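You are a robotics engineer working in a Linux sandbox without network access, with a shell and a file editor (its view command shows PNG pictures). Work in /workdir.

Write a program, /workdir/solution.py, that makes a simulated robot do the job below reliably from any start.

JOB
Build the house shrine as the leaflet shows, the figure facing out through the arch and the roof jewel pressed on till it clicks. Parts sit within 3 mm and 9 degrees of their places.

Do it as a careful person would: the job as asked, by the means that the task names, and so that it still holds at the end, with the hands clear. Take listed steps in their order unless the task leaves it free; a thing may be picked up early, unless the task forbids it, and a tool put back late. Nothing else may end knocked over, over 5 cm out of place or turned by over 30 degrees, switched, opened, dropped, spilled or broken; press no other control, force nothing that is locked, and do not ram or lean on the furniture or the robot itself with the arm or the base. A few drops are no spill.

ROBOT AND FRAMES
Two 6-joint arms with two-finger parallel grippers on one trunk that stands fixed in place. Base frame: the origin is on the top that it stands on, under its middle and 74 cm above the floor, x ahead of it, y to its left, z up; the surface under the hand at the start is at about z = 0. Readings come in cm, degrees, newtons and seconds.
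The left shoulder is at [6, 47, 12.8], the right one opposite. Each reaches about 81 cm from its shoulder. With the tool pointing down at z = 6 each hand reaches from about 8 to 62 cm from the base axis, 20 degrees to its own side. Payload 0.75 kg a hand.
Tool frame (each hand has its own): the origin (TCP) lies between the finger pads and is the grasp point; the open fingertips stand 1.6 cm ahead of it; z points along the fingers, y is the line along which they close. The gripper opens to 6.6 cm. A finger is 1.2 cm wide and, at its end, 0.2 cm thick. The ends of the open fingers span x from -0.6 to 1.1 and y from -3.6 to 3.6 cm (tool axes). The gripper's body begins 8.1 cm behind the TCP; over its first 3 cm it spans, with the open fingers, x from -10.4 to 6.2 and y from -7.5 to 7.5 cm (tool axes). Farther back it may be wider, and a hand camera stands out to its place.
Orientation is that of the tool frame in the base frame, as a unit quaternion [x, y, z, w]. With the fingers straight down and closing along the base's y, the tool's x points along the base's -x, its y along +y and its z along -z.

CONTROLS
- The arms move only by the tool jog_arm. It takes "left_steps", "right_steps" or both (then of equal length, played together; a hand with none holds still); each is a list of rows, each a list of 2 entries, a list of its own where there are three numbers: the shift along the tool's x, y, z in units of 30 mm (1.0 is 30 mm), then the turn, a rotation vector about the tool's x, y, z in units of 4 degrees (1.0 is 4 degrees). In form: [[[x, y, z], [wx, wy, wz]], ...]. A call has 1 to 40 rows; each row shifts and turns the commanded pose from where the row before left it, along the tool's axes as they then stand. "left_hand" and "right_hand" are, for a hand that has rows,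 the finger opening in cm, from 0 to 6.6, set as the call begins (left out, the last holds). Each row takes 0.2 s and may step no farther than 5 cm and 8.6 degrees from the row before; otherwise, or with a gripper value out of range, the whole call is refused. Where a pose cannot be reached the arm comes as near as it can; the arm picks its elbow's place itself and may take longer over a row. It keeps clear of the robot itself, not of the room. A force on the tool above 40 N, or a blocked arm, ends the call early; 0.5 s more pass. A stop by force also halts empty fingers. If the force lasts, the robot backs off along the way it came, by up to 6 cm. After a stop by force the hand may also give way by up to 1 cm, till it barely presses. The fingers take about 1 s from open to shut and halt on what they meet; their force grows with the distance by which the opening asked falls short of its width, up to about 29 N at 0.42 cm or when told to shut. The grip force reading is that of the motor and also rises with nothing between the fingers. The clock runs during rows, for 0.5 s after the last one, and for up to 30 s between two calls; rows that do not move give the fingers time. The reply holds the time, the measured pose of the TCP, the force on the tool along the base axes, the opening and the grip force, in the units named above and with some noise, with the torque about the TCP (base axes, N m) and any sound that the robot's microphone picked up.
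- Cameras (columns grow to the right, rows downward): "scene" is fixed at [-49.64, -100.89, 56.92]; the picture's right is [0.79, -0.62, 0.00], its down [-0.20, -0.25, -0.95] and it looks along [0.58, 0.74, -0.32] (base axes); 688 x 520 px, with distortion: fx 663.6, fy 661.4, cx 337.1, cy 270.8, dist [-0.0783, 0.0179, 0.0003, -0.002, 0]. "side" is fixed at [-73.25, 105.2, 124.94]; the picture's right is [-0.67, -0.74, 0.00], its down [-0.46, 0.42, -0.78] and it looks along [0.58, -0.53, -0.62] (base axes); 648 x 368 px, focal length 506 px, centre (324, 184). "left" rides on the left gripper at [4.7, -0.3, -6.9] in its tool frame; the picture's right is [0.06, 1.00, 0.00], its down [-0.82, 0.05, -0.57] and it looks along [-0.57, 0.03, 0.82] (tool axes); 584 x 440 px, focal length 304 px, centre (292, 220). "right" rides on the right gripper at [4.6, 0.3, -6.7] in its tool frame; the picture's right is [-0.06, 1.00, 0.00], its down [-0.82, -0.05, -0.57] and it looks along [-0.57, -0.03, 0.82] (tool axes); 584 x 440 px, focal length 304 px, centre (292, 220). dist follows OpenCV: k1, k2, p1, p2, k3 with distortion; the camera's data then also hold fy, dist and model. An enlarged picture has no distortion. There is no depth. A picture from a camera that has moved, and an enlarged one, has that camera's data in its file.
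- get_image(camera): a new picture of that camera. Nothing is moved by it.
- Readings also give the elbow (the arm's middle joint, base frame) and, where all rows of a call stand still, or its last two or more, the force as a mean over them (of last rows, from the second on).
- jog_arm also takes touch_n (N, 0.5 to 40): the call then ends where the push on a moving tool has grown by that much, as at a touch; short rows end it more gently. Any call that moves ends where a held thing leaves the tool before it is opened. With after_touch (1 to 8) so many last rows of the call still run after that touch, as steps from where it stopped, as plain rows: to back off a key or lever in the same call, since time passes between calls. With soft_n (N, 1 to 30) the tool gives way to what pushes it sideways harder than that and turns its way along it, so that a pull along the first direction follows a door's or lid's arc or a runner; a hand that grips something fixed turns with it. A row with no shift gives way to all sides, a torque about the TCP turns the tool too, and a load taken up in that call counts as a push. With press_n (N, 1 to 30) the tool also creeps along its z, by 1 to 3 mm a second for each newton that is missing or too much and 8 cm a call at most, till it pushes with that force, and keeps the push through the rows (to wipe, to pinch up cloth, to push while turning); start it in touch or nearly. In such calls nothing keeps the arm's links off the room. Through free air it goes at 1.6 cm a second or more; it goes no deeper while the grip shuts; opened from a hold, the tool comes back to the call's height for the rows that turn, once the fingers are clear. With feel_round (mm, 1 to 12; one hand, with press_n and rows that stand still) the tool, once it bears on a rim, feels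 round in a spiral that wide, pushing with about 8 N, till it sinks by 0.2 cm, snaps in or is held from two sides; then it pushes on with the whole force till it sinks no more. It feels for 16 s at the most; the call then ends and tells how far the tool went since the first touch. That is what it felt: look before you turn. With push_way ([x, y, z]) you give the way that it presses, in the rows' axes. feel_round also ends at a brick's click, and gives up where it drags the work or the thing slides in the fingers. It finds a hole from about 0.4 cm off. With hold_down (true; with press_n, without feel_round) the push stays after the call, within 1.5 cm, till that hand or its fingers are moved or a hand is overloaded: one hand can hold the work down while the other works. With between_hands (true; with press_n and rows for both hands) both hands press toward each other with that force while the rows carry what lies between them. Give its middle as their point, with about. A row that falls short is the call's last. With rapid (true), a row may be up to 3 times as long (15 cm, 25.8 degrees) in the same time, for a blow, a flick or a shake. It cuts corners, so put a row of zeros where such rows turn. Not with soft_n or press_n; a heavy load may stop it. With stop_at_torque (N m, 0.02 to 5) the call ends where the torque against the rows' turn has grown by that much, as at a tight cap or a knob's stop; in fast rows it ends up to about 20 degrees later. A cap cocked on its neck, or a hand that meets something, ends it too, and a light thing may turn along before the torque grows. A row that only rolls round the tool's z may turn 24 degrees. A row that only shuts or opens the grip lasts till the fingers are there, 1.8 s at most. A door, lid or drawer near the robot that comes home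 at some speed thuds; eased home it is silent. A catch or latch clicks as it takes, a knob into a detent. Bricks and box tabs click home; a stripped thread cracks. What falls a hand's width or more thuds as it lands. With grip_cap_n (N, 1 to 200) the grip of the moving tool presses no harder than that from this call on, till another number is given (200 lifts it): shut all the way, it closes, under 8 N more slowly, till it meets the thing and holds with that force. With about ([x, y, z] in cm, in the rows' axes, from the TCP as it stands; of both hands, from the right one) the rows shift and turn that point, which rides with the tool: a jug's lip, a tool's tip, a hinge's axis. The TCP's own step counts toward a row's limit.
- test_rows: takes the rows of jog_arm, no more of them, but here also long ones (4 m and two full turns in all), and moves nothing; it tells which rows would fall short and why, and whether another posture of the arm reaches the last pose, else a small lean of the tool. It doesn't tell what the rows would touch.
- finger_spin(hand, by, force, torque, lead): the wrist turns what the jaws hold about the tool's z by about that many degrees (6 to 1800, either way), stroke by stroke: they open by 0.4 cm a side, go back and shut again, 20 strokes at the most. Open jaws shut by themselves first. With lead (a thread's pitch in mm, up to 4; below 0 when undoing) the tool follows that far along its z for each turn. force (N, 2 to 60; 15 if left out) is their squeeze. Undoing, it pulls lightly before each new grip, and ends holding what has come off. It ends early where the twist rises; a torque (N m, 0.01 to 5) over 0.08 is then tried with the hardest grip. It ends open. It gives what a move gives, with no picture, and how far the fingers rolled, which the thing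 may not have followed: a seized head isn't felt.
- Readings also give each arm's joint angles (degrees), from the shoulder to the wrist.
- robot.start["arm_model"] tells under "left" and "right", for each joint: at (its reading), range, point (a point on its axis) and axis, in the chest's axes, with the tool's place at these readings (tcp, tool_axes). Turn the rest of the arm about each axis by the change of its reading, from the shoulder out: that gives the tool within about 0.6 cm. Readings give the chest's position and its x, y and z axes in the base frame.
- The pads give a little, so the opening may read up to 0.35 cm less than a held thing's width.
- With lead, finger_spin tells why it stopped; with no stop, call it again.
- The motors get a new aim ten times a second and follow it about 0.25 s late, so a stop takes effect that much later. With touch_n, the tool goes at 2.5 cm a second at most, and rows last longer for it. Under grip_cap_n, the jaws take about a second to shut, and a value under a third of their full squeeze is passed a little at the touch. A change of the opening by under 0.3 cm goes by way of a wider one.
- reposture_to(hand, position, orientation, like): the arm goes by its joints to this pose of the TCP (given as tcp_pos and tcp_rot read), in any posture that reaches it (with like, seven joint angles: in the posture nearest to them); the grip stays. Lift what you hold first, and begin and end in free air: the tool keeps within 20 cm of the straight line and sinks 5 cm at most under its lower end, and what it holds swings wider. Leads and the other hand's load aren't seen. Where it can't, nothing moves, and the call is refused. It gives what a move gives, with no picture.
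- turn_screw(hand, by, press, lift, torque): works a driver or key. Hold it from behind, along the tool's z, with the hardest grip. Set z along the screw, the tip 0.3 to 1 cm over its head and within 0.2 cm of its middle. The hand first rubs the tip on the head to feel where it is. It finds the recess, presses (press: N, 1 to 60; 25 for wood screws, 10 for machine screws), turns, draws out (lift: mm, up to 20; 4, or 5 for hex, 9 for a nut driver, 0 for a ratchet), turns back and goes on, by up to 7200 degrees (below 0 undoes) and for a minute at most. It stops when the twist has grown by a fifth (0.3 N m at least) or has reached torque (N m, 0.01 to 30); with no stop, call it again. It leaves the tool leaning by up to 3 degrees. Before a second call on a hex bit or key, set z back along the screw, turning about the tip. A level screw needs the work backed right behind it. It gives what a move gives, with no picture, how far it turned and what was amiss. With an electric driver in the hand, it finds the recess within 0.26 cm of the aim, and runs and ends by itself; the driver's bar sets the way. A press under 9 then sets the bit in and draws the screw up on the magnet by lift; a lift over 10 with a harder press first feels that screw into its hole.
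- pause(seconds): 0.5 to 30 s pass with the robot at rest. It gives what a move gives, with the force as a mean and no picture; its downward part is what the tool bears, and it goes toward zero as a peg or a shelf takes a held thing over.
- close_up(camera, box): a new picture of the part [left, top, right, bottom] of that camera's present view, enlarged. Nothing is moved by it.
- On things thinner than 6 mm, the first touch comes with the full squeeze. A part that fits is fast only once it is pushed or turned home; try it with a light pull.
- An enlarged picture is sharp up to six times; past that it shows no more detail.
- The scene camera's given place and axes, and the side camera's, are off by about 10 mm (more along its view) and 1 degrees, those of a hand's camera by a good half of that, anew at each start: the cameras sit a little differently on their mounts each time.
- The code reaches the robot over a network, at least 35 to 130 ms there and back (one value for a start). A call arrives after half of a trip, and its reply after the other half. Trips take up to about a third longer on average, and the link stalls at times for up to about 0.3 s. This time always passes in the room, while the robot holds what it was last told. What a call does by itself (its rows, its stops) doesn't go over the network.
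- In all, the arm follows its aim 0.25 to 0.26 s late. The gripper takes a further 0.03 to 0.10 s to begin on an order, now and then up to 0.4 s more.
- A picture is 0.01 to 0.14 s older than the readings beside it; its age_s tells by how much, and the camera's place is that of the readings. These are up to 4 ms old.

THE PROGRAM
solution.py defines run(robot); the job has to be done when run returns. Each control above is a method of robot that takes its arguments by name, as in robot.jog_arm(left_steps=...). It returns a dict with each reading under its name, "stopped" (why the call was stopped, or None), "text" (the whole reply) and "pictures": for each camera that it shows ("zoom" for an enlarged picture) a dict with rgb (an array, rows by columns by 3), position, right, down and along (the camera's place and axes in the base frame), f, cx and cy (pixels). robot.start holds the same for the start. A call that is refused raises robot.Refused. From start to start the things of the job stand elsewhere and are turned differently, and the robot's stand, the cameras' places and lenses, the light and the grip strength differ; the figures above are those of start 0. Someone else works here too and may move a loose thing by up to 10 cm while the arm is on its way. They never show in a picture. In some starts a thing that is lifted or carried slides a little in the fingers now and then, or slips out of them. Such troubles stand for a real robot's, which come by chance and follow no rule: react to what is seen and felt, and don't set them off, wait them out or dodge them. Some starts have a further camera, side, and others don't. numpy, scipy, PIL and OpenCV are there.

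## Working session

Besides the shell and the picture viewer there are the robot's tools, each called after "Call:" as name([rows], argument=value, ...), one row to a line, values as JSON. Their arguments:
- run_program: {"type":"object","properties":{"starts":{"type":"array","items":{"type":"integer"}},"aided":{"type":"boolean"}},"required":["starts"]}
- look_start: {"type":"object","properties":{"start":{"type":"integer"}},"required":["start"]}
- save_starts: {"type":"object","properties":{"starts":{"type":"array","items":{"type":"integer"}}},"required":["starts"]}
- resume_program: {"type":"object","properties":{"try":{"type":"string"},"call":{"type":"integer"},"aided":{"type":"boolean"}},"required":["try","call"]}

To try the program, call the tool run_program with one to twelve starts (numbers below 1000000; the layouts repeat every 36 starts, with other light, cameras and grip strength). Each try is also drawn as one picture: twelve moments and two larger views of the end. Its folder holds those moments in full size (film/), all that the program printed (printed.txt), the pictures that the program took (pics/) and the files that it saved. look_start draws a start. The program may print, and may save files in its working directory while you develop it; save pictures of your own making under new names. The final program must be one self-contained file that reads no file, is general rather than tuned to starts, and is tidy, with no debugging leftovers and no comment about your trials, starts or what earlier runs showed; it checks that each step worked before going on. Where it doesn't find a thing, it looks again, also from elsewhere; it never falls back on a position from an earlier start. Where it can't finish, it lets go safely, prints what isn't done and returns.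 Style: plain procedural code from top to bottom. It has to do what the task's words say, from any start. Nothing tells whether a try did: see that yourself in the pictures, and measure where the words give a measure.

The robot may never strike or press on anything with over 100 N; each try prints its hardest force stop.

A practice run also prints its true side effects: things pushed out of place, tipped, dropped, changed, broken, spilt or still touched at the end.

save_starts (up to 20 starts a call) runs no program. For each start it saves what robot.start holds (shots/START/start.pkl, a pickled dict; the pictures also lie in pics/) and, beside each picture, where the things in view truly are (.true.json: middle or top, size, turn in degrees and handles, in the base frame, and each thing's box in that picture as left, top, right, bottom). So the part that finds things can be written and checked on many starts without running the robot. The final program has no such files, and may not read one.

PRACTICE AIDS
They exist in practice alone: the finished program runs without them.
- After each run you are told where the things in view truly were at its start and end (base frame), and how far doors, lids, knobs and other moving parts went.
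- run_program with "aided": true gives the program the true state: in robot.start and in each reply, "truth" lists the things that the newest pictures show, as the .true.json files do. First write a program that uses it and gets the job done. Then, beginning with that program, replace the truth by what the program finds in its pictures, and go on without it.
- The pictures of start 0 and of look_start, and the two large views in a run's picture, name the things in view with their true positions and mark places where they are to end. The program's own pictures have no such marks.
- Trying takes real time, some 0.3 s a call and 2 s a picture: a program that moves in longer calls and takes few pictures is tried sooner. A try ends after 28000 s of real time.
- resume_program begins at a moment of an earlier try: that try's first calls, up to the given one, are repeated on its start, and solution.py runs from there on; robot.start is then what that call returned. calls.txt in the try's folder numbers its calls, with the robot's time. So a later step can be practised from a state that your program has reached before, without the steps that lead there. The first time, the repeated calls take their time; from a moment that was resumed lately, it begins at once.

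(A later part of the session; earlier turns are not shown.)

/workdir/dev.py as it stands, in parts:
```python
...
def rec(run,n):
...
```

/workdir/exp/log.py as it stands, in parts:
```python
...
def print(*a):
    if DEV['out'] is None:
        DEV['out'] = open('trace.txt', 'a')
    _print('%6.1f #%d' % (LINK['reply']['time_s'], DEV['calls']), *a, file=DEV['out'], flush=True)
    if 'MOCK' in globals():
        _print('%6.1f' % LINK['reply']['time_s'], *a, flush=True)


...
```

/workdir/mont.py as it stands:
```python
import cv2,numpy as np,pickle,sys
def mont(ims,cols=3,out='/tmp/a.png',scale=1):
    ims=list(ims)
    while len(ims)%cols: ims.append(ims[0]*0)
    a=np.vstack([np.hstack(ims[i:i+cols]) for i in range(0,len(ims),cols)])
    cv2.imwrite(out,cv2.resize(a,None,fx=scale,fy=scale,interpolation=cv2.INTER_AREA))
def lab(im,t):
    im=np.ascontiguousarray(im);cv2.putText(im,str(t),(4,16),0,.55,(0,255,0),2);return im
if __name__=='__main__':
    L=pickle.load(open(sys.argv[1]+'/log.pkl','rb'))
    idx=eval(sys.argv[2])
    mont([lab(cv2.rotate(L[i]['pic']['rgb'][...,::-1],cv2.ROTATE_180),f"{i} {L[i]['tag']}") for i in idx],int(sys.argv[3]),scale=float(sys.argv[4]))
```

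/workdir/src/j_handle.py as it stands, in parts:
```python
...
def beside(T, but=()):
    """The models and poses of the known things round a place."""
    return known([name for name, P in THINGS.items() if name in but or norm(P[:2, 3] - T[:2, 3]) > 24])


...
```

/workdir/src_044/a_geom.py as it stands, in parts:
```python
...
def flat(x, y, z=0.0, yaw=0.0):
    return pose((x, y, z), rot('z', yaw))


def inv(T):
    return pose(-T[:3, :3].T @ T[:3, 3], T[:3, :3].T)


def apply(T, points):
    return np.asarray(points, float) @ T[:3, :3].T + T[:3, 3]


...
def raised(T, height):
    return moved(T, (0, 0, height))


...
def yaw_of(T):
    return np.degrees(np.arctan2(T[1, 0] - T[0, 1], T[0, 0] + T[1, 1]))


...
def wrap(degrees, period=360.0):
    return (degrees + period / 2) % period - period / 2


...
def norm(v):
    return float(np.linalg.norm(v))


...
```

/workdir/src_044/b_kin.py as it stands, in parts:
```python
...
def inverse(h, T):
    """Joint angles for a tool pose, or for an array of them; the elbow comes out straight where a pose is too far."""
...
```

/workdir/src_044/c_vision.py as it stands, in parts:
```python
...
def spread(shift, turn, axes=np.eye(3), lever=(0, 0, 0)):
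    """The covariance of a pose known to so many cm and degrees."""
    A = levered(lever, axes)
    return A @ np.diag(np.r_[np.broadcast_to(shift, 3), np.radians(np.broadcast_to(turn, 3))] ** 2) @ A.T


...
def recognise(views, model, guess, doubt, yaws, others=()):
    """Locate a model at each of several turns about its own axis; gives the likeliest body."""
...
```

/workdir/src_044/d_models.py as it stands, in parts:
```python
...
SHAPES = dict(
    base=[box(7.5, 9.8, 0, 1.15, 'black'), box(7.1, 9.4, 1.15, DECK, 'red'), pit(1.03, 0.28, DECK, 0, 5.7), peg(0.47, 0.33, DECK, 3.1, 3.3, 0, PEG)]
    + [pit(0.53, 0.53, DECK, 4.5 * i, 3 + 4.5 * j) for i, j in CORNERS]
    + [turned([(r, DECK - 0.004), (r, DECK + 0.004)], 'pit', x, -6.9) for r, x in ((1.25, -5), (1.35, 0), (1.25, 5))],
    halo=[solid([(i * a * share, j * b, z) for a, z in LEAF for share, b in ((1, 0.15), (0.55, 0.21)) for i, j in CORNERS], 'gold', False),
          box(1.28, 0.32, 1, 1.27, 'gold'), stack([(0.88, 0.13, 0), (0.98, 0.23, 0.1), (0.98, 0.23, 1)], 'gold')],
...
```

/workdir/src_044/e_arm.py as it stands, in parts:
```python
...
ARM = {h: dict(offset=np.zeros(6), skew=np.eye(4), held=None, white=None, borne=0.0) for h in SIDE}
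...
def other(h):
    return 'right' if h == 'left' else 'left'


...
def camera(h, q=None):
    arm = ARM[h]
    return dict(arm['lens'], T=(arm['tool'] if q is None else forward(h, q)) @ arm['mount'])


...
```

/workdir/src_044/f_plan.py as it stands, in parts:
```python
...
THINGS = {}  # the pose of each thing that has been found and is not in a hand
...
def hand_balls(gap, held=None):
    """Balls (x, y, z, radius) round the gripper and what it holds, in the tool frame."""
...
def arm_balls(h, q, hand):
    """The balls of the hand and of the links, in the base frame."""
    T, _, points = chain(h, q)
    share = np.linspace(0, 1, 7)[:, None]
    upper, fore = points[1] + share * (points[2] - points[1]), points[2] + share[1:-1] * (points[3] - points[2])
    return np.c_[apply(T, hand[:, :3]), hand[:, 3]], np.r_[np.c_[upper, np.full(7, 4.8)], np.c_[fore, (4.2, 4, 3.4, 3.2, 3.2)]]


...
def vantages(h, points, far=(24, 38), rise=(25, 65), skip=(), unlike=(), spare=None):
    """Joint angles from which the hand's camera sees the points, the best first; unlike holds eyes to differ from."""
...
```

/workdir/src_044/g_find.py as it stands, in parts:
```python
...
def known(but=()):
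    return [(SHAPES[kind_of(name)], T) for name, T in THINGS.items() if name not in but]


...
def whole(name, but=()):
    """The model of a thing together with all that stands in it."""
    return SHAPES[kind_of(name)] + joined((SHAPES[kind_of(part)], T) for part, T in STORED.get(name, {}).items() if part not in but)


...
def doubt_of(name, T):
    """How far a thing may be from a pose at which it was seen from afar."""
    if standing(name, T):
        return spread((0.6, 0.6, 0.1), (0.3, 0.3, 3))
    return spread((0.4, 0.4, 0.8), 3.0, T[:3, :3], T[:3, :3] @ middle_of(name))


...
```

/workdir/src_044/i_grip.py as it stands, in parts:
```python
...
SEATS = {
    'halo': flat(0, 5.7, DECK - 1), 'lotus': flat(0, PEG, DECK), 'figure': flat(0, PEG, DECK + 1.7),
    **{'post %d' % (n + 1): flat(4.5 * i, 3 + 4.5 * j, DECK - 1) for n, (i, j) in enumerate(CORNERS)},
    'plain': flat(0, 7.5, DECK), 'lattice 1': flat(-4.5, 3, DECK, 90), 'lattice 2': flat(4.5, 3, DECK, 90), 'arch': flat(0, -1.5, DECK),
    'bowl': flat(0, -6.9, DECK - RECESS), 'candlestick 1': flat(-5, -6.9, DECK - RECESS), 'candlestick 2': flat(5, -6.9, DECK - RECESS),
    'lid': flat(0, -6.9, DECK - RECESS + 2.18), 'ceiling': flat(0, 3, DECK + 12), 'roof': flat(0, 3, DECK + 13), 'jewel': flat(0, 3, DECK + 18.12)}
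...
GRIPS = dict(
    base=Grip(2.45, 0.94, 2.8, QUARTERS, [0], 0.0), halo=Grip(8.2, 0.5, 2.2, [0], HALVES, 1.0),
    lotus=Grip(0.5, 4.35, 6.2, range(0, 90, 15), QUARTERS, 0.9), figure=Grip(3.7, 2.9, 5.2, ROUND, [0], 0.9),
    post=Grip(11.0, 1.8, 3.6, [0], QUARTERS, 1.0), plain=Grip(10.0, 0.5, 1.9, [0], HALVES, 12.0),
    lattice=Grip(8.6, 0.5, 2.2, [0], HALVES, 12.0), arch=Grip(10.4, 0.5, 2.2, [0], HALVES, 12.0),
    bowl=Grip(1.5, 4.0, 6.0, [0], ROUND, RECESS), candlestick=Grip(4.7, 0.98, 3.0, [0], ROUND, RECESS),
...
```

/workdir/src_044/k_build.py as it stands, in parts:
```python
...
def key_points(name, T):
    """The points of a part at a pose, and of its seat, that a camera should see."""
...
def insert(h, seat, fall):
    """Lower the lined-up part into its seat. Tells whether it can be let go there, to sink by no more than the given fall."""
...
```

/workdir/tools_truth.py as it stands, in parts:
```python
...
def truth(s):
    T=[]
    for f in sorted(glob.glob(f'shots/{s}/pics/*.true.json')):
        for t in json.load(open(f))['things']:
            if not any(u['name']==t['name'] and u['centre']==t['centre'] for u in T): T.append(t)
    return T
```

View /tmp/a.png

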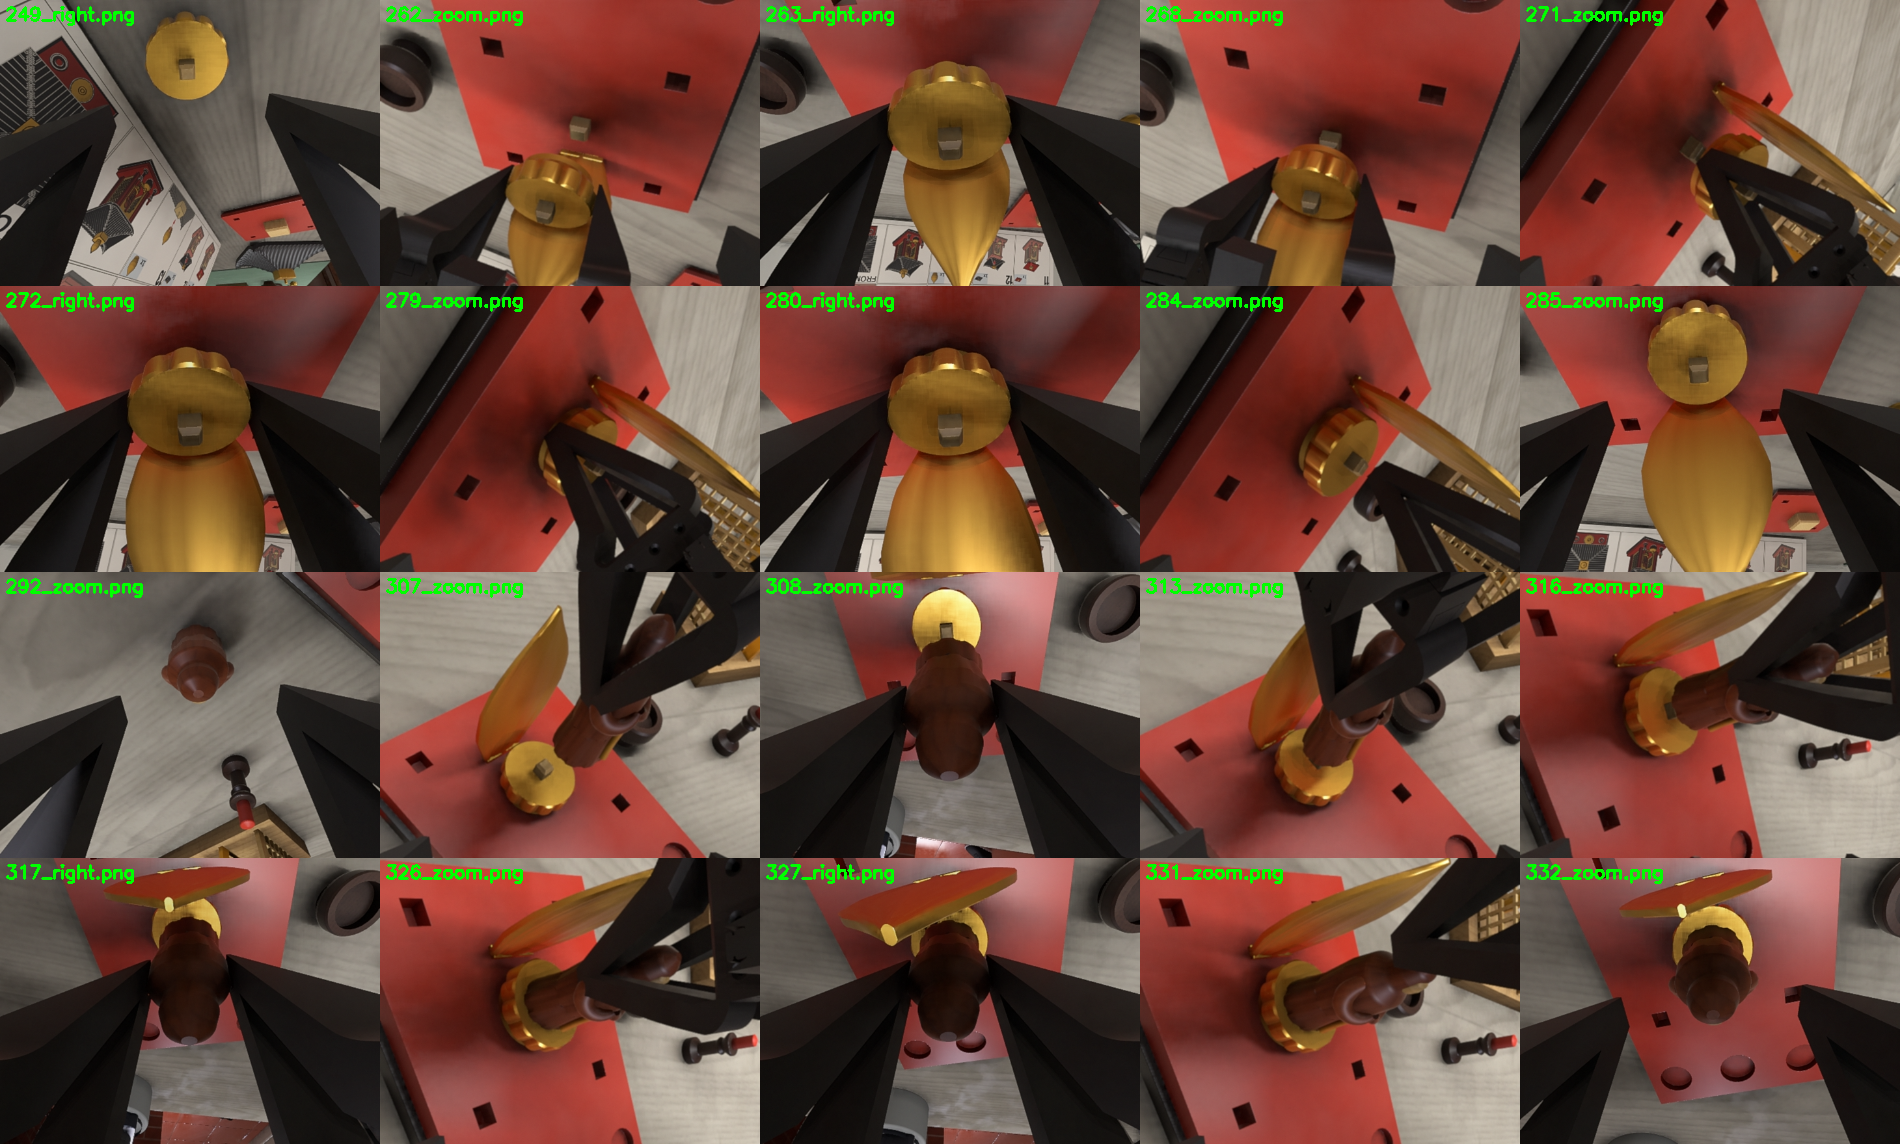

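```bash
cd /workdir; cat > /tmp/fv.py <<'EOF'
import sys,glob,os
sys.path.insert(0,'/workdir')
exec(open('/workdir/dev.py').read())
np.set_printoptions(precision=2,suppress=True,linewidth=200)
part=int(sys.argv[1])
runs=sorted(glob.glob('/workdir/runs/03[89]_start*')+glob.glob('/workdir/runs/04[013]_start*'))[part::2]
for d in runs:
    run=os.path.basename(d)
    fs=sorted(glob.glob(d+'/rec/*_gauge_figure.pkl'))
    if not fs: continue
    n=int(os.path.basename(fs[0])[:3])
    R=rec(run,n); h=R['views'][-1]['arm']; g=other(h); arm=ARM[h]; name='figure'; T=R['guess']
    azof=lambda p: wrap(np.degrees(np.arctan2(*(lambda e:(e[0],-e[1]))(apply(inv(T),p)))),360)
    points=key_points(name,T); centre,size=points.mean(0),norm(np.ptp(points,axis=0))
    hand, depth = hand_balls(GRIPS[name].opening, arm['held']), T[2, 3] - (THINGS['base'] @ SEATS[name])[2, 3]
    spare = np.concatenate([np.concatenate(arm_balls(h, inverse(h, raised(arm['tool'], z)), hand)) for z in (-depth, -depth / 2, 3)])
    qs=vantages(g,points,far=(14+.5*size,22+.7*size),rise=(22,48),skip=[name],spare=spare)
    az=np.array([azof(camera(g,q)['T'][:3,3]) for q in qs])
    print(run,h,'baseyaw %4.0f'%yaw_of(THINGS['base']),'used',[int(azof(v['T'][:3,3])) for v in R['views']],'n',len(qs),'nearest',np.sort(np.abs(az))[:4].astype(int),'n<45',np.sum(np.abs(az)<45),flush=True)
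EOF
(OMP_NUM_THREADS=1 timeout 200 python /tmp/fv.py 0 > /tmp/fy0.txt 2>&1 &  OMP_NUM_THREADS=1 timeout 200 python /tmp/fv.py 1 > /tmp/fy1.txt 2>&1; wait); cat /tmp/fy0.txt /tmp/fy1.txt; grep -n "def sight" -A26 src/j_handle.py; grep -n "def merit" -A10 src/c_vision.py; grep -n "def grasp" -A50 src/j_handle.py
```

```text
038_start5041 right baseyaw  -77 used [-8, -12] n 120 nearest [ 2  9  9 11] n<45 28
038_start5046 right baseyaw  -87 used [-45, 175] n 120 nearest [22 23 30 30] n<45 11
038_start5052 right baseyaw  -70 used [-25, -5] n 120 nearest [33 40 42 43] n<45 5
038_start5057 right baseyaw   19 used [-136, 178] n 120 nearest [ 93  99 102 102] n<45 0
039_start6012 right baseyaw  -66 used [-137, -3] n 120 nearest [44 53 68 69] n<45 1
039_start6020 right baseyaw  -79 used [-53, 175] n 120 nearest [29 38 41 41] n<45 7
039_start6030 right baseyaw   96 used [20, 167] n 120 nearest [11 18 19 27] n<45 14
039_start6036 right baseyaw  103 used [18, 16] n 120 nearest [ 4  6 10 12] n<45 38
040_start6025 right baseyaw  -75 used [-114, 31] n 120 nearest [34 44 47 52] n<45 2
040_start6040 right baseyaw   12 used [129, -177] n 120 nearest [91 91 97 99] n<45 0
040_start6043 right baseyaw  -67 used [-29, 176] n 120 nearest [ 4 36 37 42] n<45 5
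040_start6046 right baseyaw  -69 used [-119, 170] n 120 nearest [40 41 42 44] n<45 4
041_start7022 right baseyaw  -73 used [-37, -1] n 120 nearest [ 8 32 32 35] n<45 10
041_start7030 right baseyaw  107 used [13, 165] n 120 nearest [ 0  0 12 13] n<45 45
041_start7040 left baseyaw  178 used [-121, 0] n 120 nearest [70 81 83 87] n<45 0
043_start9038 right baseyaw  -73 used [-54, 172] n 120 nearest [30 32 33 42] n<45 4
043_start9055 right baseyaw  -65 used [-100, -2] n 120 nearest [34 41 48 60] n<45 2
043_start9062 right baseyaw  108 used [9, 175] n 120 nearest [ 7 10 11 15] n<45 34
043_start9066 right baseyaw  -79 used [-41, 168] n 120 nearest [28 32 33 43] n<45 4
038_start5043 right baseyaw  -78 used [-11, 1] n 120 nearest [10 12 34 35] n<45 5
038_start5049 right baseyaw  -78 used [-49, -177] n 120 nearest [31 33 37 39] n<45 9
038_start5055 right baseyaw   80 used [18, 173] n 120 nearest [11 15 22 22] n<45 23
038_start5061 right baseyaw  -83 used [-17, 0] n 120 nearest [ 8 13 19 24] n<45 13
039_start6016 right baseyaw  -77 used [-14, -8] n 120 nearest [ 0  0  1 14] n<45 22
039_start6028 right baseyaw -163 used [-6, 173] n 120 nearest [13 16 23 23] n<45 40
039_start6034 right baseyaw   36 used [99, 176] n 120 nearest [74 76 77 87] n<45 0
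039_start6037 right baseyaw  111 used [15, 178] n 120 nearest [ 5  6 13 16] n<45 40
040_start6032 left baseyaw  178 used [-138, -2] n 120 nearest [84 86 89 90] n<45 0
040_start6044 right baseyaw  -68 used [-6, -3] n 120 nearest [ 6 13 36 38] n<45 5
040_start6047 right baseyaw  -66 used [-50, -19] n 120 nearest [39 48 49 56] n<45 1
041_start7025 right baseyaw  101 used [8, -1] n 120 nearest [ 5  6  9 16] n<45 37
041_start7029 right baseyaw  -78 used [-47, 177] n 120 nearest [24 30 35 39] n<45 5
041_start7034 right baseyaw  -65 used [-49, 178] n 120 nearest [40 47 50 52] n<45 1
041_start7049 left baseyaw   30 used [12, -176] n 108 nearest [ 7  8  9 11] n<45 43
043_start9047 right baseyaw  -66 used [-56, 172] n 120 nearest [41 50 51 52] n<45 1
043_start9059 right baseyaw  110 used [-2, 177] n 120 nearest [0 1 4 5] n<45 64
043_start9063 left baseyaw  -86 used [21, -176] n 120 nearest [12 13 17 19] n<45 11
043_start9069 right baseyaw  -79 used [-52, -178] n 120 nearest [21 31 32 42] n<45 5
114:def sight(h, name):
115-    """Look at a thing from the hand that hovers over it, and note its exact place. Tells whether it is there."""
116-    owner = owner_of(name)
117-    family, T = [owner] + list(STORED.get(owner, {})), THINGS[owner]
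118-    view = look(h, bounds(owner, T, 1.5))
119-    found = locate([view], whole(owner), T, spread((0.4, 0.4, 0.08), (0.3, 0.3, 1.0 if owner in STORED else 2.5)), beside(T, family))
120-    there = found['share'] > 0.35 and found['share'] + found['suits'] > 0.8
121-    if there:
122-        put(owner, found['T'])
123-    return there
124-
125-
126-def find_again(name):
127-    """Search for a thing that is not where it was."""
128-    owner = owner_of(name)
129-    before = THINGS[owner]
130-    forget(owner)
131-    try:
132-        find_near(owner, apply(before, middle_of(owner)) * (1, 1, 0), not standing(owner, before))
133-    finally:
134-        put(owner, THINGS.get(owner, before))
135-
136-
137-def hover(h, tool, opening):
138-    """Bring an open hand over a tool pose, the other arm making way. Tells whether it has got there and may come down."""
139-    park(other(h))
140-    set_gap(h, opening, 3)
293:def merit(b, others):
294-    return np.mean([likeness(view, b['model'], b['T'], others) for view in b['views']])
295-
296-
297-def recognise(views, model, guess, doubt, yaws, others=()):
298-    """Locate a model at each of several turns about its own axis; gives the likeliest body."""
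299-    first = locate(views, model, guess, doubt, others)
300-    if len(yaws) == 1:
301-        return first
302-    lean = 0.3 if lean_of(guess) < 8 else 2.0
303-    doubt = spread(np.minimum(np.sqrt(np.diag(doubt)[:3]), 0.25), 0) + spread(0, (lean, lean, 5), first['T'][:3, :3])
178:def grasp(name, target, rise):
179-    """Close a hand on a thing, with a grip that also suits its target. Gives the hand."""
180-    failed = []
181-    for _ in range(5):
182-        _, h, hold = choose_grip(name, target, rise, THINGS, failed)
183-        if h is None:
184-            raise Trouble('no grip on the %s is within reach' % name)
185-        tool = THINGS[name] @ hold
186-        if not hover(h, tool, GRIPS[style(name, THINGS[name])].opening):
187-            failed.append(tool)
188-            continue
189-        if sight(h, name):
190-            if close_on(h, name, THINGS[name], hold):
191-                return h
192-            failed.append(tool)
193-            if len(failed) > 1 and owner_of(name) in SLOTS:
194-                del STORED[owner_of(name)][name]
195-        find_again(name)
196-    raise Trouble('the %s could not be grasped' % name)
197-
198-
199-def held_pose(h):
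200-    return ARM[h]['skew'] @ ARM[h]['tool'] @ ARM[h]['held'][1]
201-
202-
203-def carry(h, target, rise, shift):
204-    """Take the held part to its target plus a shift, at the handiest of its equivalent turns. Gives the target at that turn."""
205-    name, inside = ARM[h]['held']
206-    grip, ARM[h]['skew'] = GRIPS[kind_of(name)], np.eye(4)
207-    park(other(h))
208-    targets = np.array([target @ flat(0, 0, 0, turn) for turn in grip.turns])
209-    tools = targets @ inv(inside)
210-    cost = strain(h, tools, rise) + crowding(tools, rise, grip.opening, obstacles(h, partner=False))
211-    for n in np.argsort(cost)[:np.isfinite(cost).sum()]:
212-        if fits_arm(h, name, tools[n], rise, THINGS) and go(h, inverse(h, moved(tools[n], shift))):
213-            return targets[n]
214-    raise Trouble('the place of the %s is out of reach' % name)
215-
216-
217-def open_hand(h):
218-    ARM[h]['held'] = None
219-    ease(h)
220-    set_gap(h, GRIPS[ARM[h]['style']].opening, 5)
221-
222-
223-def release(h):
224-    """Let go of the held part gently, and draw the hand up."""
225-    THINGS[ARM[h]['held'][0]] = held_pose(h)
226-    open_hand(h)
227-    lift_hand(h, LIFT)
228-
```

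```bash
cd /workdir; cat tools_truth.py | head -20; sed -n 240,296p src/c_vision.py; cat > /tmp/fs.py <<'EOF'
import sys,glob,os
sys.path.insert(0,'/workdir')
exec(open('/workdir/dev.py').read())
import tools_truth
np.set_printoptions(precision=1,suppress=True,linewidth=200)
part=int(sys.argv[1])
runs=sorted(glob.glob('/workdir/runs/03[489]_start*')+glob.glob('/workdir/runs/04[013]_start*'))[part::2]
for d in runs:
    run=os.path.basename(d); s=int(run.split('start')[1])%36
    fs=sorted(glob.glob(d+'/rec/*_sight_figure.pkl'))
    if not fs: continue
    t=[x for x in tools_truth.truth(s) if 'figure' in x['name']]
    if not t: print(run,'no truth'); continue
    t=t[0]
    if run.endswith('9047') or run.endswith('9038'): print(t)
    n=int(os.path.basename(fs[0])[:3])
    R=rec(run,n); T=THINGS['figure']; v=R['views']; M=SHAPES['figure']; others=beside(T,['figure'])
    ty=t['turn'] if 'turn' in t else [t[k] for k in t if 'turn' in k or 'yaw' in k][0]
    azof=lambda p: wrap(np.degrees(np.arctan2(*(lambda e:(e[0],-e[1]))(apply(inv(T),p)))),360)
    e=lambda P: wrap(yaw_of(P)-ty,360)
    D=spread((0.4,0.4,0.08),(0.3,0.3,2.5))
    out=[e(T),e(R['T'])]
    for dy in (-12,0,12):
        out.append(e(recognise(v,M,T@flat(0,0,0,dy),D,(-20,-10,0,10,20),others)['T']))
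    print(run,'az %4.0f'%azof(v[0]['T'][:3,3]),np.array(out),flush=True)
EOF
(OMP_NUM_THREADS=1 timeout 200 python /tmp/fs.py 0 > /tmp/fy0.txt 2>&1 &  OMP_NUM_THREADS=1 timeout 200 python /tmp/fs.py 1 > /tmp/fy1.txt 2>&1; wait); cat /tmp/fy0.txt /tmp/fy1.txt
```

```text
import json,glob
def truth(s):
    T=[]
    for f in sorted(glob.glob(f'shots/{s}/pics/*.true.json')):
        for t in json.load(open(f))['things']:
            if not any(u['name']==t['name'] and u['centre']==t['centre'] for u in T): T.append(t)
    return T
    """For each step of the pose, how well the tints on both sides of the outline suit the model, and how marked an edge lies between them."""
    use = slice(None, None, 1 + len(marks['points']) // 160)
    arms, kinds, step = marks['points'][use] @ T[:3, :3].T, marks['kinds'][use], marks['step'][use]
    if len(arms) < 4:
        return np.zeros((2, len(steps)))
    turns = Rotation.from_rotvec(steps[:, 3:]).as_matrix()
    at = np.float32(project(view, arms @ turns.transpose(0, 2, 1) + (T[:3, 3] + steps[:, :3])[:, None]))
    across, blur = np.float32(marks['across'][use] * width), round(width * 0.5, 1)
    inside = np.all((at > 0) & (at < view['img'].shape[1::-1]), axis=2)
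    wanted = np.diff(np.eye(4)[kinds] * (1, 1, 1, 0), axis=1)[:, 0]
    size = np.abs(wanted).sum(1, keepdims=True)
    change = sample(tints(view, blur), at + across) - sample(tints(view, blur), at - across)
    suits = np.sum(inside * np.einsum('hnk,nk->hn', change, np.float32(wanted / np.maximum(size, 1))), axis=1) / max(np.sum(size > 0), 1)
    ahead, behind = (sample(layer(view, blur), at + across * side) for side in (0.7, -0.7))
    raw = edge_likeness((ahead - behind) / ((ahead + behind)[..., :1] / 2 + 25), step)
    return np.array([suits, np.mean(inside * raw / (raw + 0.2), axis=1)])


def search(views, b, others=(), widths=(6, 4, 2.5, 1.6)):
    """Move a body to the pose near its guess whose outline best suits the pictures."""
    dice = np.random.default_rng(0)
    root, prior = np.linalg.cholesky(b['doubt']).T, np.linalg.inv(b['doubt'])
    steps = np.r_[np.zeros((1, 6)), dice.normal(size=(1500, 6)) @ root * dice.uniform(0.5, 1.4, (1500, 1))]
    for n, width in enumerate(widths):
        T, here = b['T'], between(b['guess'], b['T'])
        suits, edges = np.mean([agreement(v, outline(v, b['model'], T, list(others) + v['hand']), T, steps - here, width) for v in views], axis=0)
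        order = np.argsort(0.004 * np.sum(steps @ prior * steps, axis=1) - 0.6 * suits - edges)[:20]
        b['T'], b['suits'], elite = nudge(b['guess'], steps[order[0]]), suits[order[0]], steps[order]
        steps = np.r_[elite, np.repeat(elite, 30, axis=0) + dice.normal(size=(600, 6)) @ root * 0.35 * 0.55 ** n]


def locate(views, model, guess, doubt, others=()):
    """Search for a model near a guess, then fit it. Gives the body."""
    b = dict(body(model, guess, doubt), views=[dict(view) for view in views])
    search(views, b, others)
    fit(b['views'], [b], others, loose_cameras(views, b['T'][:3, 3]))
    return b


def likeness(view, model, T, others):
    """How well a posed model explains the edges and the tints of a picture."""
    scene, size = list(others) + view['hand'], np.array(view['img'].shape[1::-1])
    marks = outline(view, model, T, scene, 3)
    if len(marks['points']) < 6:
        return 0.0
    at = project(view, apply(T, marks['points']))
    edges = edge_strength(view, marks, at, 1.5)[1].max(1)
    pixels = np.stack(np.meshgrid(*np.linspace(*np.clip([at.min(0) - 6, at.max(0) + 6], 1, size - 1), 32).T), -1)
    _, owner, stuff, _ = cast(view, pixels.reshape(-1, 2), [(model, T)] + scene)
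    wrong = np.abs(sample(tints(view, 1.0), pixels).reshape(-1, 4) - np.eye(4)[KINDS[stuff]]) @ (2, 4, 0, 0)
    return np.mean(edges / (edges + 0.03)) - np.mean(wrong * (owner == 0))


def merit(b, others):
    return np.mean([likeness(view, b['model'], b['T'], others) for view in b['views']])


034_start2027 az  177 [ 0.1 -0.2 -1.3 -1.  -0.4]
034_start2035 az   76 [-0.8 -1.1  1.8  1.9  2.1]
034_start2039 az  172 [1.  1.2 8.2 7.9 9.1]
034_start2046 az -177 [-0.1 -0.2  1.6  3.  -1.1]
038_start5041 az  -19 [ 2.7  2.2 -1.4 -1.2 -0.9]
038_start5046 az  175 [-0.6 -1.2 -5.7 -4.9 -5.1]
038_start5052 az   -6 [ 4.5  3.5  2.1  2.6 -0.4]
038_start5057 az  179 [ 0.3  0.1 -1.1 -1.2 -0.4]
039_start6012 az   -4 [0.7 1.1 1.  1.8 1. ]
039_start6020 az  177 [ 0.5  0.6 -0.4 -3.7 -3.5]
039_start6030 az  169 [-1.8 -1.2 -3.9  0.3 -0.3]
039_start6036 az   16 [0.3 0.8 0.5 0.6 0.8]
040_start6025 az   31 [ 0.4  0.6 -1.4  1.8  1.8]
040_start6040 az   64 [ 1.6  1.1 -1.  -0.4 -0.3]
040_start6043 az  175 [1.  0.6 3.2 3.1 0.7]
040_start6046 az  170 [-0.3 -0.2 -3.2 -2.1  0.8]
041_start7022 az  121 [1.1 1.2 4.1 4.  4.1]
041_start7030 az -132 [0.9 1.  5.9 4.1 5.5]
041_start7040 az   -2 [ 1.1  0.  -1.3 -1.7 -1.5]
{'name': 'robed figure', 'centre': [15.1, -2.4, 3.7], 'size': [3.2, 2.6, 7.4], 'yaw': -69.0, 'tilt': 0, 'foot_top_z': [0.0, 7.4]}
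043_start9038 az  -23 [1.2 1.6 2.6 2.9 2.9]
043_start9055 az   87 [ 1.1  1.3 -0.  -1.1 -0.9]
043_start9062 az  175 [ 0.1 -0.3 -6.4 -2.2 -2.1]
043_start9066 az  167 [-1.2 -1.  -0.8 -2.  -1.9]
034_start2031 az   -5 [-3.4 -2.1  0.5  1.7  1.2]
034_start2036 az    2 [-0.9 -2.  -3.  -3.1  1.8]
034_start2042 az  176 [ 0.6  0.9 -5.2 -1.8 -1.6]
034_start2049 az  179 [-1.1 -1.2 -3.6 -3.4 -3. ]
038_start5043 az    3 [-0.   0.   0.3 -0.  -0. ]
038_start5049 az  108 [ 0.8  0.2 -0.4 -0.  -1.3]
038_start5055 az  173 [-1.1 -0.5 -6.5  3.7 -6.2]
038_start5061 az    1 [ 1.5  1.   1.8  1.9 -1.8]
039_start6016 az  -24 [-1.1 -1.2 -1.1 -1.7 -2. ]
039_start6028 az  173 [-0.7 -0.5 -0.7 13.9  4.3]
039_start6034 az  176 [-0.7 -1.  -1.3 -0.9  0.4]
039_start6037 az  179 [ -0.7  -0.4 -14.8  13.3  14.3]
040_start6032 az   -4 [-1.2 -0.4  2.7  2.6  2.5]
040_start6044 az   -3 [-1.1 -0.8 -0.1  0.4  0.1]
040_start6047 az  -18 [-0.3 -0.3 -1.2 -0.8 -0.9]
041_start7025 az   -1 [0.3 0.9 2.4 2.1 2. ]
041_start7029 az   58 [ 0.8  0.5 -0.7  0.3  0.7]
041_start7034 az  178 [ 1.   1.1 -0.2 -0.1  0.5]
041_start7049 az -175 [-0.6 -0.6  2.1  3.2  4.5]
{'name': 'robed figure', 'centre': [32.1, -21.5, 3.7], 'size': [3.2, 2.6, 7.4], 'yaw': 24.0, 'tilt': 0, 'foot_top_z': [0.0, 7.4]}
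043_start9047 az  172 [ 11.1   9.9 -16.   -2.5   2.9]
043_start9059 az  177 [-1.4 -0.1  9.   8.9  8.9]
043_start9063 az  -71 [0.5 0.7 2.2 1.2 1.3]
043_start9069 az -178 [-1.3 -1.2 -3.  -2.5 -2.3]
```

```bash
cd /workdir; cat > /tmp/fg.py <<'EOF'
import sys,glob,os
sys.path.insert(0,'/workdir')
exec(open('/workdir/dev.py').read())
import tools_truth
np.set_printoptions(precision=1,suppress=True,linewidth=200)
part=int(sys.argv[1])
runs=sorted(glob.glob('/workdir/runs/03[489]_start*')+glob.glob('/workdir/runs/04[013]_start*'))[part::2]
for d in runs:
    run=os.path.basename(d); s=int(run.split('start')[1])%36
    ty=[x for x in tools_truth.truth(s) if 'figure' in x['name']][0]['yaw']
    line=run+' sights %d'%len(glob.glob(d+'/rec/*_sight_figure.pkl'))
    for f in sorted(glob.glob(d+'/rec/*_examine_figure.pkl')):
        R=rec(run,int(os.path.basename(f)[:3]))
        if R['T'] is None: continue
        T=R['T']; azof=lambda p: int(wrap(np.degrees(np.arctan2(*(lambda e:(e[0],-e[1]))(apply(inv(T),p)))),360))
        sh=[l.split('share')[1].split()[0] for l in open(d+'/trace.txt') if 'examined figure' in l][-1]
        line+=' | exam err %5.1f sh %s az %-18s'%(wrap(yaw_of(T)-ty,360),sh,[azof(v['T'][:3,3]) for v in R['views']])
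        break
    for f in sorted(glob.glob(d+'/rec/*_gauge_figure.pkl'))[:2]:
        R=rec(run,int(os.path.basename(f)[:3]))
        if R['T'] is None: continue
        T=R['T']; azof=lambda p: int(wrap(np.degrees(np.arctan2(*(lambda e:(e[0],-e[1]))(apply(inv(T),p)))),360))
        line+=' | moved %5.1f %-18s'%(wrap(yaw_of(T)-yaw_of(R['guess']),360),[azof(v['T'][:3,3]) for v in R['views']])
    print(line,flush=True)
EOF
(OMP_NUM_THREADS=1 timeout 200 python /tmp/fg.py 0 > /tmp/fy0.txt 2>&1 &  OMP_NUM_THREADS=1 timeout 200 python /tmp/fg.py 1 > /tmp/fy1.txt 2>&1; wait); cat /tmp/fy0.txt /tmp/fy1.txt
```

```text
034_start2027 sights 1 | exam err   0.1 sh 0.77 az [23, 167, -104]    | moved  -2.2 [-8, -179]         | moved   2.6 [-12, -102, 176]  
034_start2035 sights 3 | exam err  -0.8 sh 0.72 az [-113, 117, 73]    | moved  -1.3 [-37, 1]           | moved  -0.1 [-36, -116, 1]    
034_start2039 sights 1 | exam err   1.0 sh 0.79 az [126, 55, -155]    | moved  -1.3 [17, 173]          | moved  -0.1 [14, 86, 174]     
034_start2046 sights 1 | exam err  -0.1 sh 0.83 az [-58, 131, -152]   | moved   0.5 [-50, -177]        | moved   0.4 [-47, -106, -178] 
038_start5041 sights 1 | exam err   2.7 sh 0.77 az [-52, 136, 69]     | moved  -4.2 [-4, -4]           | moved   0.8 [-8, -89, -7]     
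038_start5046 sights 1 | exam err  -0.6 sh 0.77 az [146, -52, -120]   | moved  -1.8 [-43, 178]         | moved   0.3 [-44, -115, 178]  
038_start5052 sights 1 | exam err   4.5 sh 0.63 az [-32, 155, -132]   | moved  -2.5 [-23, -3]          | moved   0.3 [-23, -111, -4]   
038_start5057 sights 1 | exam err   0.3 sh 0.84 az [155, -38, 37]     | moved   2.6 [-138, 174]        | moved  -0.8 [-133, 111, 174]  
039_start6012 sights 1 | exam err   0.7 sh 0.78 az [49, -50, -39]     | moved  -0.1 [-136, -4]         | moved  -0.7 [-134, -68, -2]   
039_start6020 sights 1 | exam err   0.5 sh 0.81 az [174, 16, -41]     | moved  -0.2 [-52, 174]         | moved  -0.5 [-49, -114, 176]  
039_start6030 sights 1 | exam err  -1.8 sh 0.81 az [0, -167, 129]     | moved   1.1 [19, 166]          | moved  -0.1 [18, 103, 166]    
039_start6036 sights 1 | exam err   0.3 sh 0.75 az [-15, 146, -96]    | moved   0.4 [18, 15]           | moved  -0.7 [18, 110, 16]     
040_start6025 sights 1 | exam err   0.4 sh 0.76 az [77, -2, 160]      | moved   1.9 [-115, 30]         | moved  -2.1 [-108, -40, 31]   
040_start6040 sights 3 | exam err   1.6 sh 0.76 az [-123, 8, -58]     | moved  -0.3 [129, -177]        | moved  -3.1 [129, -125, -173] 
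040_start6043 sights 1 | exam err   1.0 sh 0.77 az [129, -72, -144]   | moved  -1.9 [-27, 179]         | moved  -0.5 [-27, -101, 179]  
040_start6046 sights 1 | exam err  -0.3 sh 0.82 az [-4, 134, -145]    | moved   1.3 [-120, 169]        | moved  -3.7 [-111, -42, 172]  
041_start7022 sights 3 | exam err   1.1 sh 0.75 az [-3, 153, -134]    | moved  -2.0 [-35, 1]           | moved   0.3 [-35, -105, 0]    
041_start7027 sights 0 | exam err   0.1 sh 0.76 az [-85, -21, -34]   
041_start7030 sights 3 | exam err   0.9 sh 0.74 az [72, -90, -146]    | moved  -1.6 [15, 166]          | moved  -0.7 [12, 108, 167]    
041_start7040 sights 1 | exam err   1.1 sh 0.77 az [116, -34, 29]     | moved  -1.2 [-119, 0]          | moved   0.6 [-118, 115, 2]    
043_start9038 sights 3 | exam err   1.2 sh 0.74 az [166, 4, 80]       | moved   0.8 [-54, 171]         | moved  -2.0 [-49, -102, 171]  
043_start9055 sights 3 | exam err   1.1 sh 0.78 az [-134, 41, 116]    | moved  -0.5 [-101, -2]         | moved  -1.4 [-96, -30, 0]     
043_start9062 sights 1 | exam err   0.1 sh 0.83 az [60, -129, -17]    | moved   0.6 [8, 175]           | moved  -0.2 [7, 105, 177]     
043_start9066 sights 1 | exam err  -1.2 sh 0.62 az [-73, 120, -165]   | moved  -0.1 [-42, 174]         | moved   0.2 [-39, -106, 169]  
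034_start2031 sights 1 | exam err  -3.4 sh 0.82 az [-107, 129, -173]  | moved   2.7 [24, -5]           | moved   0.8 [23, 104, -8]     
034_start2036 sights 1 | exam err  -0.9 sh 0.75 az [127, -14, -13]    | moved   1.8 [-133, 0]          | moved  -0.9 [-126, -99, 2]    
034_start2042 sights 1 | exam err   0.6 sh 0.79 az [-177, -14, 75]    | moved  -0.5 [11, 176]          | moved   0.2 [8, 99, 178]      
034_start2049 sights 1 | exam err  -1.1 sh 0.75 az [-6, -175, -93]    | moved  -1.2 [-39, -176]        | moved  -1.4 [-39, -98, -174]  
038_start5043 sights 1 | exam err  -0.0 sh 0.77 az [-16, 137, 65]     | moved  -0.2 [-12, 0]           | moved   0.4 [-11, -104, 1]    
038_start5049 sights 3 | exam err   0.8 sh 0.70 az [103, 10, -83]     | moved   0.3 [-49, -177]        | moved   0.9 [-47, -104, -177] 
038_start5055 sights 1 | exam err  -1.1 sh 0.81 az [-105, 123, 171]   | moved   1.1 [17, 171]          | moved  -0.0 [16, 78, 171]     
038_start5061 sights 1 | exam err   1.5 sh 0.82 az [18, 135, -124]    | moved  -2.2 [-16, 0]           | moved   0.1 [-15, -103, 1]    
039_start6016 sights 3 | exam err  -1.1 sh 0.80 az [-14, -131, -78]   | moved   0.6 [-15, -9]          | moved   0.9 [-14, -104, -9]   
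039_start6028 sights 1 | exam err  -0.7 sh 0.84 az [-167, 53, -48]    | moved  -0.5 [-5, 175]          | moved   0.2 [-6, 67, 172]     
039_start6034 sights 1 | exam err  -0.7 sh 0.77 az [19, -119, 134]    | moved  -0.7 [100, 177]         | moved  -0.4 [96, 103, 177]    
039_start6037 sights 1 | exam err  -0.7 sh 0.77 az [136, -69, -141]   | moved   0.1 [15, 177]          | moved   0.0 [14, 78, 178]     
040_start6032 sights 1 | exam err  -1.2 sh 0.75 az [7, 129, -58]      | moved   1.8 [-140, -3]         | moved  -2.9 [-133, 115, 0]    
040_start6041 sights 0 | exam err  -0.8 sh 0.72 az [90, -88, -10]    
040_start6044 sights 1 | exam err  -1.1 sh 0.81 az [-176, -131, -17]  | moved   0.5 [-7, -4]           | moved  -0.2 [-4, -71, -4]     
040_start6047 sights 1 | exam err  -0.3 sh 0.76 az [-168, 15, -82]    | moved  -1.7 [-49, -18]         | moved  -0.1 [-47, -108, -16]  
041_start7025 sights 1 | exam err   0.3 sh 0.79 az [-66, 122, -161]   | moved  -0.6 [9, -1]            | moved  -1.0 [8, 98, 0]        
041_start7029 sights 3 | exam err   0.8 sh 0.79 az [120, -34, 31]     | moved  -2.7 [-44, -179]        | moved   0.4 [-44, -126, -178] 
041_start7034 sights 1 | exam err   1.0 sh 0.84 az [160, -50, -129]   | moved  -1.5 [-47, 179]         | moved   0.1 [-46, -100, 179]  
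041_start7049 sights 1 | exam err  -0.6 sh 0.76 az [-14, 65, -118]    | moved   0.0 [13, -178]         | moved  -0.7 [13, -80, -175]   
043_start9047 sights 1 | exam err  11.1 sh 0.57 az [34, 176, -88]     | moved -13.2 [-42, -173]        | moved  -1.8 [-50, -113, -173] 
043_start9059 sights 1 | exam err  -1.4 sh 0.78 az [86, -159, -176]   | moved   0.3 [-2, 176]          | moved  -0.7 [-3, 87, 177]     
043_start9063 sights 3 | exam err   0.5 sh 0.74 az [-98, 108, 19]     | moved   1.7 [20, -179]         | moved   0.3 [19, 101, 179]    
043_start9069 sights 1 | exam err  -1.3 sh 0.77 az [18, -128, 168]    | moved  -0.4 [-52, -175]        | moved   0.3 [-51, -116, -175] 
```

```bash
cd /workdir; cat > /tmp/fe.py <<'EOF'
import sys,glob,os,time
sys.path.insert(0,'/workdir')
exec(open('/workdir/dev.py').read())
import tools_truth
np.set_printoptions(precision=1,suppress=True,linewidth=200)
part=int(sys.argv[1])
runs=sorted(glob.glob('/workdir/runs/03[489]_start*')+glob.glob('/workdir/runs/04[013]_start*'))[::-1][part::2]
for d in runs:
    run=os.path.basename(d); s=int(run.split('start')[1])%36
    ty=[x for x in tools_truth.truth(s) if 'figure' in x['name']][0]['yaw']
    for f in sorted(glob.glob(d+'/rec/*_examine_figure.pkl')):
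        R=rec(run,int(os.path.basename(f)[:3]))
        if R['T'] is None: continue
        v=R['views'][-3:]; others=known(['figure']); M=whole('figure'); P=R['guess']; out=[]
        for spins in (range(0,360,20),range(0,360,12)):
            t=time.process_time()
            b=recognise(v,M,P,doubt_of('figure',P),spins,others)
            out.append('%5.1f %.2f %.1fs'%(wrap(yaw_of(b['T'])-ty,360),b['share'],time.process_time()-t))
        print(run,'rec %5.1f'%wrap(yaw_of(R['T'])-ty,360),' | '.join(out),flush=True)
        break
EOF
(OMP_NUM_THREADS=1 timeout 300 python /tmp/fe.py 0 > /tmp/fy0.txt 2>&1 &  OMP_NUM_THREADS=1 timeout 300 python /tmp/fe.py 1 > /tmp/fy1.txt 2>&1; wait); cat /tmp/fy0.txt /tmp/fy1.txt
```

```text
043_start9069 rec  -1.3  -1.4 0.78 6.2s |  -1.3 0.77 10.0s
043_start9063 rec   0.5   0.9 0.74 6.6s |   1.0 0.76 10.5s
043_start9059 rec  -1.4  -2.1 0.79 6.3s |  -2.3 0.78 10.0s
043_start9047 rec  11.1  12.7 0.56 5.5s |   3.1 0.63 8.1s
041_start7049 rec  -0.6  -0.2 0.77 6.0s |  -0.2 0.77 10.3s
041_start7034 rec   1.0  -1.1 0.84 6.2s |  -0.4 0.82 9.9s
041_start7029 rec   0.8   0.8 0.78 6.9s |   0.9 0.80 10.6s
041_start7025 rec   0.3   0.5 0.80 6.4s |   0.5 0.80 10.3s
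040_start6047 rec  -0.3  -0.3 0.74 6.0s |   0.0 0.75 9.7s
040_start6044 rec  -1.1  -1.3 0.81 6.6s |  -1.4 0.81 10.5s
040_start6041 rec  -0.8  -1.1 0.70 6.7s |  -1.0 0.71 11.0s
040_start6032 rec  -1.2   1.6 0.72 6.3s |  -0.8 0.74 9.9s
039_start6037 rec  -0.7  -0.4 0.77 6.9s |  -0.9 0.77 11.3s
039_start6034 rec  -0.7  -0.7 0.80 6.7s |  -0.4 0.78 10.7s
039_start6028 rec  -0.7  -0.9 0.84 6.4s |  -1.4 0.85 10.6s
039_start6016 rec  -1.1  -1.3 0.80 6.4s |  -1.7 0.79 10.4s
038_start5061 rec   1.5   1.5 0.82 6.2s |   1.4 0.81 10.7s
043_start9066 rec  -1.2  -1.0 0.63 6.3s |  -0.4 0.63 10.2s
043_start9062 rec   0.1   0.1 0.84 6.5s |   0.1 0.84 10.7s
043_start9055 rec   1.1   2.0 0.77 6.5s |   1.3 0.78 10.6s
043_start9038 rec   1.2   1.4 0.74 5.4s |   1.3 0.75 8.1s
041_start7040 rec   1.1   1.1 0.79 6.4s |   0.9 0.79 11.0s
041_start7030 rec   0.9   1.7 0.72 6.1s |  -0.2 0.73 10.2s
041_start7027 rec   0.1   0.5 0.74 6.7s |   0.5 0.74 10.7s
041_start7022 rec   1.1   0.5 0.75 6.1s |   1.5 0.72 10.0s
040_start6046 rec  -0.3  -0.1 0.83 6.0s |   0.1 0.83 9.2s
040_start6043 rec   1.0   1.2 0.77 6.3s |   1.1 0.77 10.2s
040_start6040 rec   1.6   2.7 0.72 6.4s |   2.4 0.72 10.5s
040_start6025 rec   0.4   0.2 0.78 6.5s |   0.1 0.78 11.0s
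039_start6036 rec   0.3   0.4 0.73 6.4s |   0.4 0.73 10.3s
039_start6030 rec  -1.8  -1.8 0.80 6.2s |  -1.8 0.78 10.1s
039_start6020 rec   0.5   0.5 0.80 6.5s |   0.5 0.79 10.3s
039_start6012 rec   0.7   0.9 0.78 6.1s |   1.1 0.78 8.8s
038_start5057 rec   0.3   0.7 0.84 6.5s |   1.0 0.82 10.2s
038_start5052 rec   4.5   4.3 0.63 6.1s |   4.3 0.63 10.0s
```

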